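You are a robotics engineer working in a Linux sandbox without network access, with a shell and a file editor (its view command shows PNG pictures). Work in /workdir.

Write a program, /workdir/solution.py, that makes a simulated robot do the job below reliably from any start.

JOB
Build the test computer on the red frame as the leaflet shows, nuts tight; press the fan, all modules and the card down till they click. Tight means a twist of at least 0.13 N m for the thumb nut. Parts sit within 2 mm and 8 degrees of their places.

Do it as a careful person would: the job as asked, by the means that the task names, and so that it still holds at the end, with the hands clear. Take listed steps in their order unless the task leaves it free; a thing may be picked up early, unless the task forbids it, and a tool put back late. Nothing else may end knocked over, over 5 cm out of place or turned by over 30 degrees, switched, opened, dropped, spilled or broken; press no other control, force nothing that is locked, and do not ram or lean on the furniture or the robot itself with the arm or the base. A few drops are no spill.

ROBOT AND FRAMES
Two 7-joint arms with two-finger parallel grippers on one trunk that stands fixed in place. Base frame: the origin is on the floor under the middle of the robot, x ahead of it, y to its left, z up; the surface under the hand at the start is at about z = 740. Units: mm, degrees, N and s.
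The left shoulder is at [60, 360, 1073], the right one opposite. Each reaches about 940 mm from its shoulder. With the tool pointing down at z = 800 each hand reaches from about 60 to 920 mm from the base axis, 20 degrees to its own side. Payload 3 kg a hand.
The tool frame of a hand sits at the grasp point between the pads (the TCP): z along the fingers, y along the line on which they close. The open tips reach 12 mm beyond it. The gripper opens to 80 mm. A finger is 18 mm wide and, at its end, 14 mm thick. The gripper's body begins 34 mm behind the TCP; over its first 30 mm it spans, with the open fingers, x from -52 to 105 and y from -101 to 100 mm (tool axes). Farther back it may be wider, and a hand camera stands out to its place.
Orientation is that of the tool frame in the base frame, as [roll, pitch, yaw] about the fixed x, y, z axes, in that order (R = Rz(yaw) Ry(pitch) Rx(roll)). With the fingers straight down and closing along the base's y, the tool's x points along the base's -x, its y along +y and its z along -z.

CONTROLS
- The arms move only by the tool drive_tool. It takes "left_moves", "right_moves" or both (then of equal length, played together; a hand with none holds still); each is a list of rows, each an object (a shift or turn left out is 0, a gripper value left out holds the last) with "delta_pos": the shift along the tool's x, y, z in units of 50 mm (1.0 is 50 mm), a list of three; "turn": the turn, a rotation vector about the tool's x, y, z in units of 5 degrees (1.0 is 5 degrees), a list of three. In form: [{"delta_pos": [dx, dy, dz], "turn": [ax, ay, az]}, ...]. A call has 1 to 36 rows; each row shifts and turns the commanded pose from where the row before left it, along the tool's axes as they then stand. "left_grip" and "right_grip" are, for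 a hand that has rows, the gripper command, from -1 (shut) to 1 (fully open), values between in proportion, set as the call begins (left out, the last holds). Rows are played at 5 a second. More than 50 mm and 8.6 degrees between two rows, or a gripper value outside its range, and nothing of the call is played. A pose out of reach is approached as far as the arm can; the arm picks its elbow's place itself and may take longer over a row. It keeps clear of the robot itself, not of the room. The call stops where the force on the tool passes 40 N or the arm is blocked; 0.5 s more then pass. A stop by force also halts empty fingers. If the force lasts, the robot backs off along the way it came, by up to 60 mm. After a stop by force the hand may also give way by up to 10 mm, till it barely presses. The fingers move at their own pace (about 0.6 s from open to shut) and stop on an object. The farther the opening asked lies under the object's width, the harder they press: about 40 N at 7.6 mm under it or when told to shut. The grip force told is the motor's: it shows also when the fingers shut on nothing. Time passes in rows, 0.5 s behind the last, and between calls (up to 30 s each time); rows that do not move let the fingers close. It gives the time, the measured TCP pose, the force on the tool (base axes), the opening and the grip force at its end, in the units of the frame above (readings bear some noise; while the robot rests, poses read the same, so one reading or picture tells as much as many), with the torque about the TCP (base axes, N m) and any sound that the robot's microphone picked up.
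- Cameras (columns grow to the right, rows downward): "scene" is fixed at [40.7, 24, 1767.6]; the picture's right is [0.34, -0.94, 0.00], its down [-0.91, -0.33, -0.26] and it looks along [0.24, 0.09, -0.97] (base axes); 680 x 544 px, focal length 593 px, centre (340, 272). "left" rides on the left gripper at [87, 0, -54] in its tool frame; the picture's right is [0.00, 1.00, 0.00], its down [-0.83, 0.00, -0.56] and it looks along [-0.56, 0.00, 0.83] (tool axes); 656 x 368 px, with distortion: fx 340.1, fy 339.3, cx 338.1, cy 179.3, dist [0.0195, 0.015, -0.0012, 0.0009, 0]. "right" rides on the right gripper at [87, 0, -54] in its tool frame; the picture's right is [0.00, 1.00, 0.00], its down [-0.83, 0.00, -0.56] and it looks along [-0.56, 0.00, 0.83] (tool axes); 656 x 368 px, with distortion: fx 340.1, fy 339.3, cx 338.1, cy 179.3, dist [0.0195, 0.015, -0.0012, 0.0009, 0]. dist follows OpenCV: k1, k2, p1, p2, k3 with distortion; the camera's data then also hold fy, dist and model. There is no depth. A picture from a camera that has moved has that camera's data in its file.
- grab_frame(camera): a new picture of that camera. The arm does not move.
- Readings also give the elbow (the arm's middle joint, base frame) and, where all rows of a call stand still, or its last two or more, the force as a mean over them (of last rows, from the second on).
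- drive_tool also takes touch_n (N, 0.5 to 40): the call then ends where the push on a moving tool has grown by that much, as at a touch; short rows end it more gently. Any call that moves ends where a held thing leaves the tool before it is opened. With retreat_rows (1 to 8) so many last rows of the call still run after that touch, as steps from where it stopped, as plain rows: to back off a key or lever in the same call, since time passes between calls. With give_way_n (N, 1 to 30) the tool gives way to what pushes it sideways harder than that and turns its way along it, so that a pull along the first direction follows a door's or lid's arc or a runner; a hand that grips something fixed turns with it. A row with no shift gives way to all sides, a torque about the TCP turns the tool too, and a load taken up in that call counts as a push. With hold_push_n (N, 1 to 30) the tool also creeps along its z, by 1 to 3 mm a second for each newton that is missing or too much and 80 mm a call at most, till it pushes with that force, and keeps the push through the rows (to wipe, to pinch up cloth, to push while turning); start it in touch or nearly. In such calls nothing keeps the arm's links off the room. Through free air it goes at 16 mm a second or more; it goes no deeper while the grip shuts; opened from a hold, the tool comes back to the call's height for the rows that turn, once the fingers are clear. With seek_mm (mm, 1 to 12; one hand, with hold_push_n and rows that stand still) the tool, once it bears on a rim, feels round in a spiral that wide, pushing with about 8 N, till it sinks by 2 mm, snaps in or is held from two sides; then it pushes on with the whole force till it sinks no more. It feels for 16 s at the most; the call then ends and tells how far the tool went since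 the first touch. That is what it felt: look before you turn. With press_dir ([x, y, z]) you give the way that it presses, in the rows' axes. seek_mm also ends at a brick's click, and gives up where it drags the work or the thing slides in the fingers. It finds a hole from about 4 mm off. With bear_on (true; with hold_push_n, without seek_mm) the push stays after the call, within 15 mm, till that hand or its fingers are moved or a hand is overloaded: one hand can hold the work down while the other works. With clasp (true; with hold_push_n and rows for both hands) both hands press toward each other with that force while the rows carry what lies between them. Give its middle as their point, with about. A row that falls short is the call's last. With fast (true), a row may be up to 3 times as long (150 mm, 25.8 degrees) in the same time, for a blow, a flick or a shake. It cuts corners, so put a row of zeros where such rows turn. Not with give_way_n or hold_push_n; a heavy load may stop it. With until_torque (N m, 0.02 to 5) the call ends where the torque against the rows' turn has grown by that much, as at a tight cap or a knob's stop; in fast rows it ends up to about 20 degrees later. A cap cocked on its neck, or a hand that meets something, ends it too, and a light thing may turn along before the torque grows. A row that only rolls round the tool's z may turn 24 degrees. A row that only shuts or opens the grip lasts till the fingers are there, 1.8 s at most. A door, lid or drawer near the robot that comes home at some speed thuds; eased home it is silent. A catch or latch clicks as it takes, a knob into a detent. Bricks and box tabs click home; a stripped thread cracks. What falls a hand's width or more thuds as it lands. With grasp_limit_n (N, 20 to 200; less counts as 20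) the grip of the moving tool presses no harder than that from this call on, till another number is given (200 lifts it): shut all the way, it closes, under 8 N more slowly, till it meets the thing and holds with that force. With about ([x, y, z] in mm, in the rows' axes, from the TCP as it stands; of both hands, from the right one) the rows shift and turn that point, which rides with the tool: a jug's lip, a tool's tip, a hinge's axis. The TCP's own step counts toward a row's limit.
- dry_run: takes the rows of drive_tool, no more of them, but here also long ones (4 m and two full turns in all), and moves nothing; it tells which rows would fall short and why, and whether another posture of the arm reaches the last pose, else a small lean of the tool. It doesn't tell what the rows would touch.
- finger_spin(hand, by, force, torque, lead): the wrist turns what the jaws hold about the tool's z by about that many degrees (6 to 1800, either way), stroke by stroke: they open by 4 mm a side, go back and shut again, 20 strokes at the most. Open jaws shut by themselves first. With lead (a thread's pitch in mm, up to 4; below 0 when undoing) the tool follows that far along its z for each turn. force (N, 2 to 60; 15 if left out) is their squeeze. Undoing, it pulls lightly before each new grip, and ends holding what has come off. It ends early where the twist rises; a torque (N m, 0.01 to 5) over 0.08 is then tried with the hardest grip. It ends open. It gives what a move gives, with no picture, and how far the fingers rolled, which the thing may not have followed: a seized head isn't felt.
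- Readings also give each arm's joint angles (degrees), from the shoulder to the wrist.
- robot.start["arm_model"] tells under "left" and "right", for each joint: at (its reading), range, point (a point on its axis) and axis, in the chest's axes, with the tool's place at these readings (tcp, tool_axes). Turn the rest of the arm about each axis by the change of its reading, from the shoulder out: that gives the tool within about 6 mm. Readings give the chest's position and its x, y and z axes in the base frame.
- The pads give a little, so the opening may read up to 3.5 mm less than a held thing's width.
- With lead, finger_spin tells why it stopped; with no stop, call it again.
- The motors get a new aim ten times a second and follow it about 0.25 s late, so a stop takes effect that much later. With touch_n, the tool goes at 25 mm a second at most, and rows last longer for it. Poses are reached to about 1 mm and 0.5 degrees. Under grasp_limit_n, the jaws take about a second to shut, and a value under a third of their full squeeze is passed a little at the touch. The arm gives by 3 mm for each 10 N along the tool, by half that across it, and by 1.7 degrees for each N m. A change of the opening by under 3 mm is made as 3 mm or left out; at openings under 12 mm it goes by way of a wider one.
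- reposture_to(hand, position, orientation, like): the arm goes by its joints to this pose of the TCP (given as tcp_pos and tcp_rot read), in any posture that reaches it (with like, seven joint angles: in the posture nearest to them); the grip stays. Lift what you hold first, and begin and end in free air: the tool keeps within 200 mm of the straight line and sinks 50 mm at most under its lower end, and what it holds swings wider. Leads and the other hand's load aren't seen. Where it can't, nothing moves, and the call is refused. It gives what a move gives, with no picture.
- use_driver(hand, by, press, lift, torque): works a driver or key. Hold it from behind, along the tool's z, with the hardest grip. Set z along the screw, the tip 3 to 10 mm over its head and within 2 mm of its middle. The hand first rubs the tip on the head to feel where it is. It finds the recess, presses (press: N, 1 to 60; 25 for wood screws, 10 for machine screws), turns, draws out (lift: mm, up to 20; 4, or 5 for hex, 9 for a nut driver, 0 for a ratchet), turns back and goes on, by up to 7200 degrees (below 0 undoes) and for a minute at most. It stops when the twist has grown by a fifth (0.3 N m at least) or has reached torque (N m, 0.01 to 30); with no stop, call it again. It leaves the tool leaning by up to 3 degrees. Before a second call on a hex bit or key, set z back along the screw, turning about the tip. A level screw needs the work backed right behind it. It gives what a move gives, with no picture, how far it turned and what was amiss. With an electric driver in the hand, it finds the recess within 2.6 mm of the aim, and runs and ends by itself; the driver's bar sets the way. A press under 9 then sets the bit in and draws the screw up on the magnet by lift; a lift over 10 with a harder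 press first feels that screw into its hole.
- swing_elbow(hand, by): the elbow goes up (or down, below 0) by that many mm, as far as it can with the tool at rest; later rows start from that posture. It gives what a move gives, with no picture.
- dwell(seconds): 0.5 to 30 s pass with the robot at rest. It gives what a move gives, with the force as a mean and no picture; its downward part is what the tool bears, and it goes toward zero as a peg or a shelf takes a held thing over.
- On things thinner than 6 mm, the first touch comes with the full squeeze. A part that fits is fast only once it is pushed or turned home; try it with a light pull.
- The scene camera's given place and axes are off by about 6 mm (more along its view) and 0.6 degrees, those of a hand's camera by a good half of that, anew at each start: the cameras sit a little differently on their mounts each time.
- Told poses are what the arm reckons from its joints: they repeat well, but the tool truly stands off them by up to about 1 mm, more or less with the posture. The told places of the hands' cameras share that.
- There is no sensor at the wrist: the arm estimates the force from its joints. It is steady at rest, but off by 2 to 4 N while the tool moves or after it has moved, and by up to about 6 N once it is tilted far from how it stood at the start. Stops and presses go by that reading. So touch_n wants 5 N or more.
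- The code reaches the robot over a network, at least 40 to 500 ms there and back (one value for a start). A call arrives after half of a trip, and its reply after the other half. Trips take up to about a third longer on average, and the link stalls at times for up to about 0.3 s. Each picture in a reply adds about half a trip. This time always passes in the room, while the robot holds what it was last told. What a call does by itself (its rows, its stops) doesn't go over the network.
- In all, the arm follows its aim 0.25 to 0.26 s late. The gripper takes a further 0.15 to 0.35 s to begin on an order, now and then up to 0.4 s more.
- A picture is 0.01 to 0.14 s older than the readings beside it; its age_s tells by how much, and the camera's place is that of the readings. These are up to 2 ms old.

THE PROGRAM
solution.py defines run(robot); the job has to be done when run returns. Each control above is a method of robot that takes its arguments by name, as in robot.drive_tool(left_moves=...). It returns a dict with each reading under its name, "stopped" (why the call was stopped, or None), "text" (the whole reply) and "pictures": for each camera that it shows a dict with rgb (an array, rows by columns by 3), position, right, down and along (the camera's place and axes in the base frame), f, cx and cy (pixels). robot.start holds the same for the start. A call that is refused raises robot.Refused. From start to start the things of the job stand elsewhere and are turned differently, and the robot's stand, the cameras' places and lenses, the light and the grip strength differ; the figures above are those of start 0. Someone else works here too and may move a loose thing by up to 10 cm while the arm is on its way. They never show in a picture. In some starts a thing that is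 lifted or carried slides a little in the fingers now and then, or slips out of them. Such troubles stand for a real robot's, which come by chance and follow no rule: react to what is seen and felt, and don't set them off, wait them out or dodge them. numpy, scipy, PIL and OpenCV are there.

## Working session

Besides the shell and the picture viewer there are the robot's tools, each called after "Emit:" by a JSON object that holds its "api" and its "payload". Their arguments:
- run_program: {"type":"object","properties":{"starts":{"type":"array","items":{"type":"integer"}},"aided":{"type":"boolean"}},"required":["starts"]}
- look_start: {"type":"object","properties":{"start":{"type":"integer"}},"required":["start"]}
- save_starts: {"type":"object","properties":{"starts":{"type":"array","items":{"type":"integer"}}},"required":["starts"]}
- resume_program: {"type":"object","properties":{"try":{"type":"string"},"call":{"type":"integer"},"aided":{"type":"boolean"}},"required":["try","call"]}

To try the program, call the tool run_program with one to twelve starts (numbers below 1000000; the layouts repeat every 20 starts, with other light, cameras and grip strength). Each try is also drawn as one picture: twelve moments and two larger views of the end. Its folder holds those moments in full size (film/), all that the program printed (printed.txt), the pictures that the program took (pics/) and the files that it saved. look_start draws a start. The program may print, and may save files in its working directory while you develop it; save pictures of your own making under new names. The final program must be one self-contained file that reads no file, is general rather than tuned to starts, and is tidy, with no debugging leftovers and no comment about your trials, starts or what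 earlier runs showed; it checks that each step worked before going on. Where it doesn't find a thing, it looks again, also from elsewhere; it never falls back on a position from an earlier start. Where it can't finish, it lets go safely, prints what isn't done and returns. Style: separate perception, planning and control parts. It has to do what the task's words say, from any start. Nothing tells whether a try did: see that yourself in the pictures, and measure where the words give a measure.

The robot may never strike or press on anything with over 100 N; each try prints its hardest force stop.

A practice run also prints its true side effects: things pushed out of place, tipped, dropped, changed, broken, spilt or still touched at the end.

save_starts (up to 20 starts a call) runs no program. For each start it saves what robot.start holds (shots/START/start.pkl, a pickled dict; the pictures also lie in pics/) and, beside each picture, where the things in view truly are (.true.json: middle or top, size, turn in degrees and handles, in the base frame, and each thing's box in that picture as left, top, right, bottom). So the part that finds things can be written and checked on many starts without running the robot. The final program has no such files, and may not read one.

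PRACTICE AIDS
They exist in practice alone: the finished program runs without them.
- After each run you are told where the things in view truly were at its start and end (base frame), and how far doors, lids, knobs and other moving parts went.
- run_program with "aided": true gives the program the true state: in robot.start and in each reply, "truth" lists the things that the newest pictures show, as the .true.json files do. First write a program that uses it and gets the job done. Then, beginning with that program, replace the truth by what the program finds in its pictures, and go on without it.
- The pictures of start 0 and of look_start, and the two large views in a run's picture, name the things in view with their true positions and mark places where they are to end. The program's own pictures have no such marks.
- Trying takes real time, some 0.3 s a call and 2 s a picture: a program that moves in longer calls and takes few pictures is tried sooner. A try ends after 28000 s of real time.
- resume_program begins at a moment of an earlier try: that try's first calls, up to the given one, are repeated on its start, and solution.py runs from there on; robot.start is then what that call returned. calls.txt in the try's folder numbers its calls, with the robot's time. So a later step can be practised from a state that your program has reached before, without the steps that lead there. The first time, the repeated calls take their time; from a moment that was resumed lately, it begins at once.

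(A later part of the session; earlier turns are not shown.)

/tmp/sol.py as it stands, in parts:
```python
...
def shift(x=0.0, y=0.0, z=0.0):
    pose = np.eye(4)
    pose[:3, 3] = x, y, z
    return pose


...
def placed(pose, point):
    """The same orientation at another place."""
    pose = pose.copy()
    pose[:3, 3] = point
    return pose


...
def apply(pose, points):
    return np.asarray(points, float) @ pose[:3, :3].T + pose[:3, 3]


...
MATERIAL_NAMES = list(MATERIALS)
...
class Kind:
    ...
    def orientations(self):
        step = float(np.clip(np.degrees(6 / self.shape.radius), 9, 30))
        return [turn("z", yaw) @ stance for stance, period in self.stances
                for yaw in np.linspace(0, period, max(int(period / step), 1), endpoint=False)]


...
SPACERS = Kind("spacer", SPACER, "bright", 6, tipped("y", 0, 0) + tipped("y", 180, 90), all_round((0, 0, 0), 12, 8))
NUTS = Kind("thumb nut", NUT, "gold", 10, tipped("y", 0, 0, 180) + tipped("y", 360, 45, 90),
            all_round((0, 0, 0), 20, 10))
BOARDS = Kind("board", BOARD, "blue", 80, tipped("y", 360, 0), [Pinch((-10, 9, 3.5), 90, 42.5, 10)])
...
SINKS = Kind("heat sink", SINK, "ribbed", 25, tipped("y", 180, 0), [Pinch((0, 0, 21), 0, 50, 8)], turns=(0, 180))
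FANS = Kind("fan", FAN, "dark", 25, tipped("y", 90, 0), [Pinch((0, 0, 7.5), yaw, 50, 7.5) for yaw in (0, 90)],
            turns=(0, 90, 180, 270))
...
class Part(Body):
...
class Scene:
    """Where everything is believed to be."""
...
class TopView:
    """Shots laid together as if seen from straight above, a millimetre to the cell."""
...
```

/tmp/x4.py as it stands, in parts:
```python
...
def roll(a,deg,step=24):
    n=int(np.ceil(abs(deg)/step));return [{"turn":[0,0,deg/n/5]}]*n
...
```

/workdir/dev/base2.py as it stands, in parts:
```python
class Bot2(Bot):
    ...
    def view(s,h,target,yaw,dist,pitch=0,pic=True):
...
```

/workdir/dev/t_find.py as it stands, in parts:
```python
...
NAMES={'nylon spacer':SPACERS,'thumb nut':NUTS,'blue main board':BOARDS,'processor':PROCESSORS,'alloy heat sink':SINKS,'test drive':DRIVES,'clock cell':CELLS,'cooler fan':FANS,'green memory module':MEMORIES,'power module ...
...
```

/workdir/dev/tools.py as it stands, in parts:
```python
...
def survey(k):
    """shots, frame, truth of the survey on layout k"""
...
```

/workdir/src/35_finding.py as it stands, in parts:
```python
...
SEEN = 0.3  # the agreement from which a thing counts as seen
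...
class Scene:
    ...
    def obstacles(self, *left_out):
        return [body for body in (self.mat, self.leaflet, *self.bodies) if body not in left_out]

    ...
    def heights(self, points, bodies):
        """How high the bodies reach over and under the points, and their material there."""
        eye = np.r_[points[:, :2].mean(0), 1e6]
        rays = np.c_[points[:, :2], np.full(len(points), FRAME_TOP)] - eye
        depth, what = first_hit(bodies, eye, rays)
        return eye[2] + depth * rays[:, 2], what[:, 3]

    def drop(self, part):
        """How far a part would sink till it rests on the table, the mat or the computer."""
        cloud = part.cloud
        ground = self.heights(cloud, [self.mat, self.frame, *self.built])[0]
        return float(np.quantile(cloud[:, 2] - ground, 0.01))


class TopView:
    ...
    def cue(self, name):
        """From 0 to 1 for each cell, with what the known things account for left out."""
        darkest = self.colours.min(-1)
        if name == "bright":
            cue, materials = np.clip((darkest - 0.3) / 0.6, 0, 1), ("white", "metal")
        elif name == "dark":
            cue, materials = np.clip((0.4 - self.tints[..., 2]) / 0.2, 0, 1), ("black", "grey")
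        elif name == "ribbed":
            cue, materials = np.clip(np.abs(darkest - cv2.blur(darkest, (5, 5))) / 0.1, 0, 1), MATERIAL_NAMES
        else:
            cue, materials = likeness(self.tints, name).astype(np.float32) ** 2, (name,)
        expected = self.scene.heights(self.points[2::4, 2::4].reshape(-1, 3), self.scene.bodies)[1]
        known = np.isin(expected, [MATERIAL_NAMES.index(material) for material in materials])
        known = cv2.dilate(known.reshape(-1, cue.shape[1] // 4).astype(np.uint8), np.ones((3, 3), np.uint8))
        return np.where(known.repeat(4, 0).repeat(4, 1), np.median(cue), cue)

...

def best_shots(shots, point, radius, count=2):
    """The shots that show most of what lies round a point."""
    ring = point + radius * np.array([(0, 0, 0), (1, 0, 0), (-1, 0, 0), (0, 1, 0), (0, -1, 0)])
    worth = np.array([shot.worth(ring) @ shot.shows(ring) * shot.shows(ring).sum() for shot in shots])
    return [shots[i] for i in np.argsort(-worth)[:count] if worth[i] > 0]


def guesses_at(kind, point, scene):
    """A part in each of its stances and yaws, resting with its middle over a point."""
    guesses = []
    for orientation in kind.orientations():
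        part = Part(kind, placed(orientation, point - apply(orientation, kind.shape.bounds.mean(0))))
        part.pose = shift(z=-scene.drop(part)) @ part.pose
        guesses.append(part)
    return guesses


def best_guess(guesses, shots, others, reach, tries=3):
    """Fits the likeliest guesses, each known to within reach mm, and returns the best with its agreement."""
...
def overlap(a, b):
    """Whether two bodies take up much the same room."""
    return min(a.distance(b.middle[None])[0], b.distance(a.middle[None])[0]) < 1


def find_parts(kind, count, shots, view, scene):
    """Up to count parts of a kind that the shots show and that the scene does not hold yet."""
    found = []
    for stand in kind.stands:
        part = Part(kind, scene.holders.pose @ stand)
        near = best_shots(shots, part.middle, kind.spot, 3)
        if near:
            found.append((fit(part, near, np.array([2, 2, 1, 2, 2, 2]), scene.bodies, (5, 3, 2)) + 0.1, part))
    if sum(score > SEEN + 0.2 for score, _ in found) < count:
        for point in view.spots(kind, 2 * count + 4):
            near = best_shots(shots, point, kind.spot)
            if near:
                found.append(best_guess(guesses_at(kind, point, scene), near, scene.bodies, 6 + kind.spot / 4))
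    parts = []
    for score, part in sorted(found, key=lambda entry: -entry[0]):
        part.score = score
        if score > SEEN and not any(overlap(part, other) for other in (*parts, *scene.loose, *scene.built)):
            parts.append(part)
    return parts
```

View /tmp/m1.png

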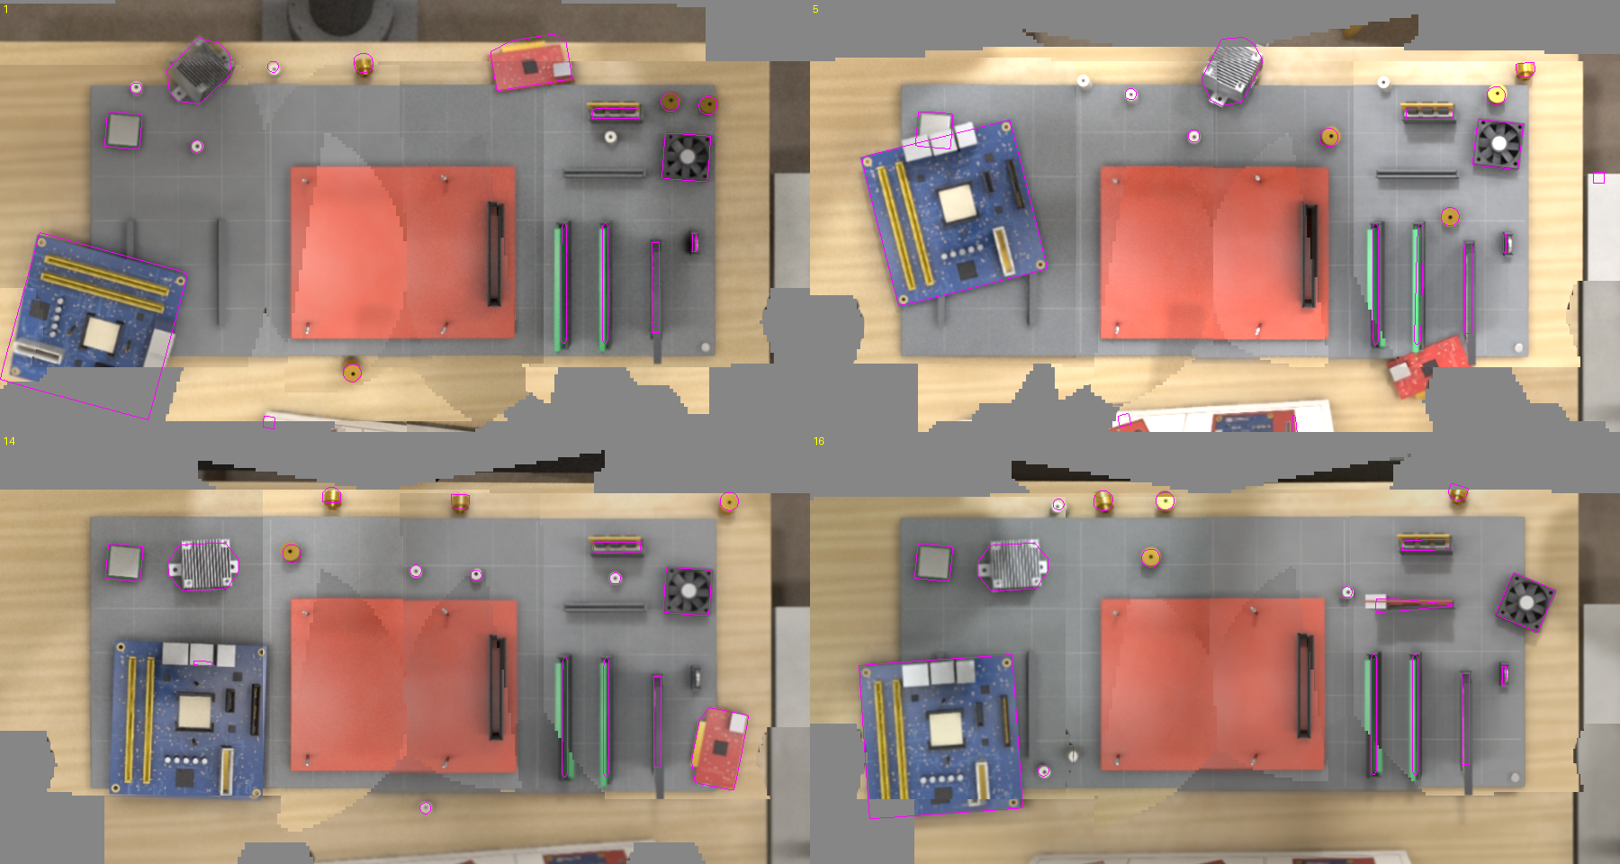

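```bash
cd /workdir && cat > /tmp/a.py <<'E'
from t_find import *
def job(k):
    S,F,T=survey(k);sc=Scene(F);V=TopView(S,sc);out=[]
    for kind in (BOARDS,SINKS,FANS,NUTS,SPACERS):
        cue,step=V.cue(kind.cue),max(kind.spot//8,1);cue,spot=cv2.blur(cue,(step,step))[::step,::step],kind.spot/step
        r=cv2.GaussianBlur(cue,(0,0),0.6*spot)-cv2.GaussianBlur(cue,(0,0),1.4*spot)
        pk=(r>=cv2.dilate(r,np.ones((int(spot)*2+1,)*2,np.uint8)))&(r>0.025);P=V.points[::step,::step][pk];R=r[pk];o=np.argsort(-R)
        tr=[t for t in T if NAMES.get(t['name']) is kind];s=[]
        for t in tr:
            d=np.linalg.norm(P[o,:2]-t['centre'][:2],axis=1);i=d.argmin();s.append('#%d:%d(%d)'%(i,R[o][i]*100,d[i]))
        out.append(kind.name[-4:]+' '+' '.join(s))
    return str(k)+' '+' | '.join(out)
from multiprocessing import Pool
for r in Pool(2).imap(job,[1,2,4,5,6,10,11,13,14,16]): print(r)
E
OMP_NUM_THREADS=1 dev/py /tmp/a.py
```

```text
1 oard #0:27(14) | sink #7:8(3) | fan #2:33(9) |  nut #3:51(2) #2:52(2) #1:52(1) #0:52(1) | acer #6:22(1) #5:24(1) #0:29(1) #9:20(1)
2 oard #0:29(27) | sink #0:17(12) | fan #0:37(10) |  nut #3:52(0) #2:53(1) #1:53(1) #0:54(2) | acer #10:25(0) #15:23(2) #5:26(2) #4:26(2)
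4 oard #0:23(42) | sink #0:33(5) | fan #1:29(9) |  nut #4:48(1) #0:52(2) #1:51(1) #2:51(2) | acer #16:23(3) #5:30(0) #13:24(2) #17:21(1)
5 oard #0:34(17) | sink #0:38(2) | fan #3:21(5) |  nut #0:53(2) #1:52(2) #3:51(0) #2:51(1) | acer #13:27(3) #25:21(4) #18:25(3) #46:15(3)
6 oard #0:31(24) | sink #0:17(14) | fan #0:40(7) |  nut #1:52(1) #15:19(10) #2:51(1) #0:53(1) | acer #14:23(0) #9:24(1) #5:27(0) #17:22(1)
10 oard #0:24(27) | sink #0:16(17) | fan #1:42(15) |  nut #3:52(2) #0:54(3) #1:53(0) #2:53(2) | acer #12:19(1) #8:22(1) #5:24(1) #1:28(0)
11 oard #0:32(9) | sink #0:24(32) | fan #1:35(14) |  nut #4:43(4) #1:53(0) #0:53(2) #3:50(0) | acer #4:26(1) #9:24(0) #2:27(0) #1:28(2)
13 oard #0:26(13) | sink #0:33(9) | fan #0:35(13) |  nut #1:53(4) #14:14(6) #0:53(1) #2:53(2) | acer #5:27(4) #21:17(1) #0:30(3) #1:29(2)
14 oard #0:27(31) | sink #0:41(5) | fan #3:34(7) |  nut #4:47(2) #3:50(0) #0:53(3) #1:53(3) | acer #16:18(1) #13:19(0) #2:29(1) #8:22(1)
16 oard #0:33(27) | sink #0:29(12) | fan #2:33(12) |  nut #3:43(4) #4:38(6) #0:53(1) #2:45(4) | acer #6:26(4) #4:27(2) #11:22(0) #7:25(4)
```

```bash
cd /workdir && python3 - <<'E'
s=open('src/35_finding.py').read()
a=s.index('        expected = self.scene.heights(');b=s.index('def best_shots')
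s=s[:a]+'''        expected = self.scene.heights(self.points[2::4, 2::4].reshape(-1, 3), self.scene.obstacles(self.scene.mat))[1]
        known = np.isin(expected, [MATERIAL_NAMES.index(material) for material in (*materials, "hole")])
        known = cv2.dilate(known.reshape(-1, cue.shape[1] // 4).astype(np.uint8), np.ones((3, 3), np.uint8))
        return np.where(known.repeat(4, 0).repeat(4, 1), np.minimum(cue, np.median(cue)), cue)

    def spots(self, kind, count):
        """The places that stand out from all sides as this kind of part would, each with its strength."""
        cue, step = self.cue(kind.cue), max(kind.spot // 8, 1)
        cue, spot = cv2.blur(cue, (step, step))[::step, ::step], kind.spot // step
        if step > 1:
            cue = np.minimum(2 * cv2.blur(cue, (3, 3)), 1)
        disc = cv2.getStructuringElement(cv2.MORPH_ELLIPSE, (2 * spot + 1,) * 2).astype(np.float32)
        inner = cv2.filter2D(cue, -1, disc / disc.sum())
        beside = np.sort([np.roll(inner, np.round(2.2 * spot * np.array([np.cos(phase), np.sin(phase)])).astype(int), (0, 1))
                          for phase in np.radians(np.arange(0, 360, 36))], 0)
        response = inner - beside[-4:].mean(0)
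        peaks = (response >= cv2.dilate(response, disc.astype(np.uint8))) & (response > 0.04)
        order = np.argsort(-response[peaks])[:count]
        return zip(self.points[::step, ::step][peaks][order], response[peaks][order] / response.max())


'''+s[b:]
s=s.replace('''def guesses_at(kind, point, scene):
    """A part in each of its stances and yaws, resting with its middle over a point."""
    guesses = []
    for orientation in kind.orientations():
        part = Part(kind, placed(orientation, point - apply(orientation, kind.shape.bounds.mean(0))))
        part.pose = shift(z=-scene.drop(part)) @ part.pose
        guesses.append(part)
    return guesses
''','''def guesses_at(kind, point, eye, scene):
    """A part at rest in each of its stances and yaws, with its middle on the ray from the eye to a point."""
    guesses, slant = [], (point - eye) / (point - eye)[2]
    for orientation in kind.orientations():
        part = Part(kind, placed(orientation, point - apply(orientation, kind.shape.bounds.mean(0))))
        part.pose = shift(*-scene.drop(part) * slant) @ part.pose
        guesses.append(part)
    return guesses
''')
a=s.index('        for point in view.spots(');b=s.index('    return parts')
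s=s[:a]+'''        for point, strength in view.spots(kind, 2 * count + 3):
            near = best_shots(shots, point, kind.spot)
            if near:
                guesses = guesses_at(kind, point, near[0].eye, scene)
                score, part = best_guess(guesses, near, scene.bodies, 6 + kind.spot / 4)
                found.append((score * (0.6 + 0.4 * strength), part))
    parts = []
    for score, part in sorted(found, key=lambda entry: -entry[0]):
        part.score = score
        if score > SEEN and not any(overlap(part, other) for other in (*parts, *scene.loose, *scene.built)):
            parts.append(part)
'''+s[b:]
open('src/35_finding.py','w').write(s)
E
export OMP_NUM_THREADS=1 OPENBLAS_NUM_THREADS=1; dev/py dev/t_find.py | sed 's/ | rive.*| card/ | card/; s/| dule [0-9]* //'
```

```text
0 19s oard 79 | card 62 | sink 64 (45) | fan 89 | ssor 78 | cell 74 |  nut 88 86 86 85 (31) | acer 73 67 66 63 (37)
1 27s oard 63 | card 69 (32) | sink 56 (40) | fan 85 | ssor 83 | cell 83 |  nut 83 83 79 71/t49:90 (36) | acer 67 65 64/t6:0 62 (59)
2 24s oard 58 | card 65 | sink 56 (39) | fan 87 | ssor 73 | cell 78 |  nut 79 78 67 59/t41:90 (33) | acer 72 63 62 58 (43)
3 25s oard 72 | card 44 | sink 45/t2:11 | fan 88 | ssor 75 | cell 69 |  nut 86 85 83 82 (36) | acer 75 64 61 55 (30)
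4 27s oard  MISS | card 72 | sink 43!602 (35) | fan 33!281 | ssor 78 | cell 69 |  nut 87 83 82 69 (31) | acer 68 62 55 48!64 (47)
5 25s oard 69 | card 74 | sink 64!4 (37) | fan 83 (32) | ssor 70 | cell 77 |  nut 89 86 85 81 (47) | acer 74/t9:0 74!4 55 54 (35)
6 20s oard 58 | card 53 | sink 45 | fan 85 | ssor 79 | cell 85 |  nut 84 78 56/t43:90 33!257 (31) | acer 69 68 67 59 (51)
7 26s oard 72 | card 59 | sink 69 | fan 86 | ssor 71 | cell 74 |  nut 78 75 71/t44:180 53 (36) | acer 72 70 67 56 (30)
8 27s oard 59 | card 60 | sink 57 | fan 69 | ssor 70 | cell 71 |  nut 77 70 68 55 (36) | acer 59 58 58/t7:0 52 (48)
9 19s oard  MISS | card 66 | sink 50/t6:0 (30) | fan 77 | ssor 71 | cell 72 |  nut 80 77 69 65 (34) | acer 73/t9:0 67/t6:0 65 60 (43)
10 18s oard 67 | card 67 | sink 61 (38) | fan 36!10 (35) | ssor 71 | cell 72 |  nut 78 77 77 66 (36) | acer 76 60/t7:0 49 48 (38)
11 20s oard 71 | card 62 | sink 62 (36) | fan 81 | ssor 88 | cell 74 |  nut 84 84 69 61 | acer 73/t8:0 65 59 38!228 (33)
12 20s oard 68 | card 58 | sink 69 | fan 73 | ssor 77 | cell 71 |  nut 89 85 83 80 | acer 78 67 59 52!141 (48)
13 16s oard 54 | card 68 | sink 58 | fan  MISS | ssor 64 | cell 75 |  nut 82 78 64 MISS | acer 67 65 48 44!372 (41)
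14 19s oard 62 | card 67 | sink 69 | fan 83 (35) | ssor 65 | cell 48 (37) |  nut 85 85 60 58!6 (33) | acer 66 61 55 53 (31)
16 17s oard 68 | card 76 | sink 64 (38) | fan 87 | ssor 79 | cell 70 |  nut 59 58/t46:90 53/t39:90 47 (40) | acer 67 66 59 48 (42)
```

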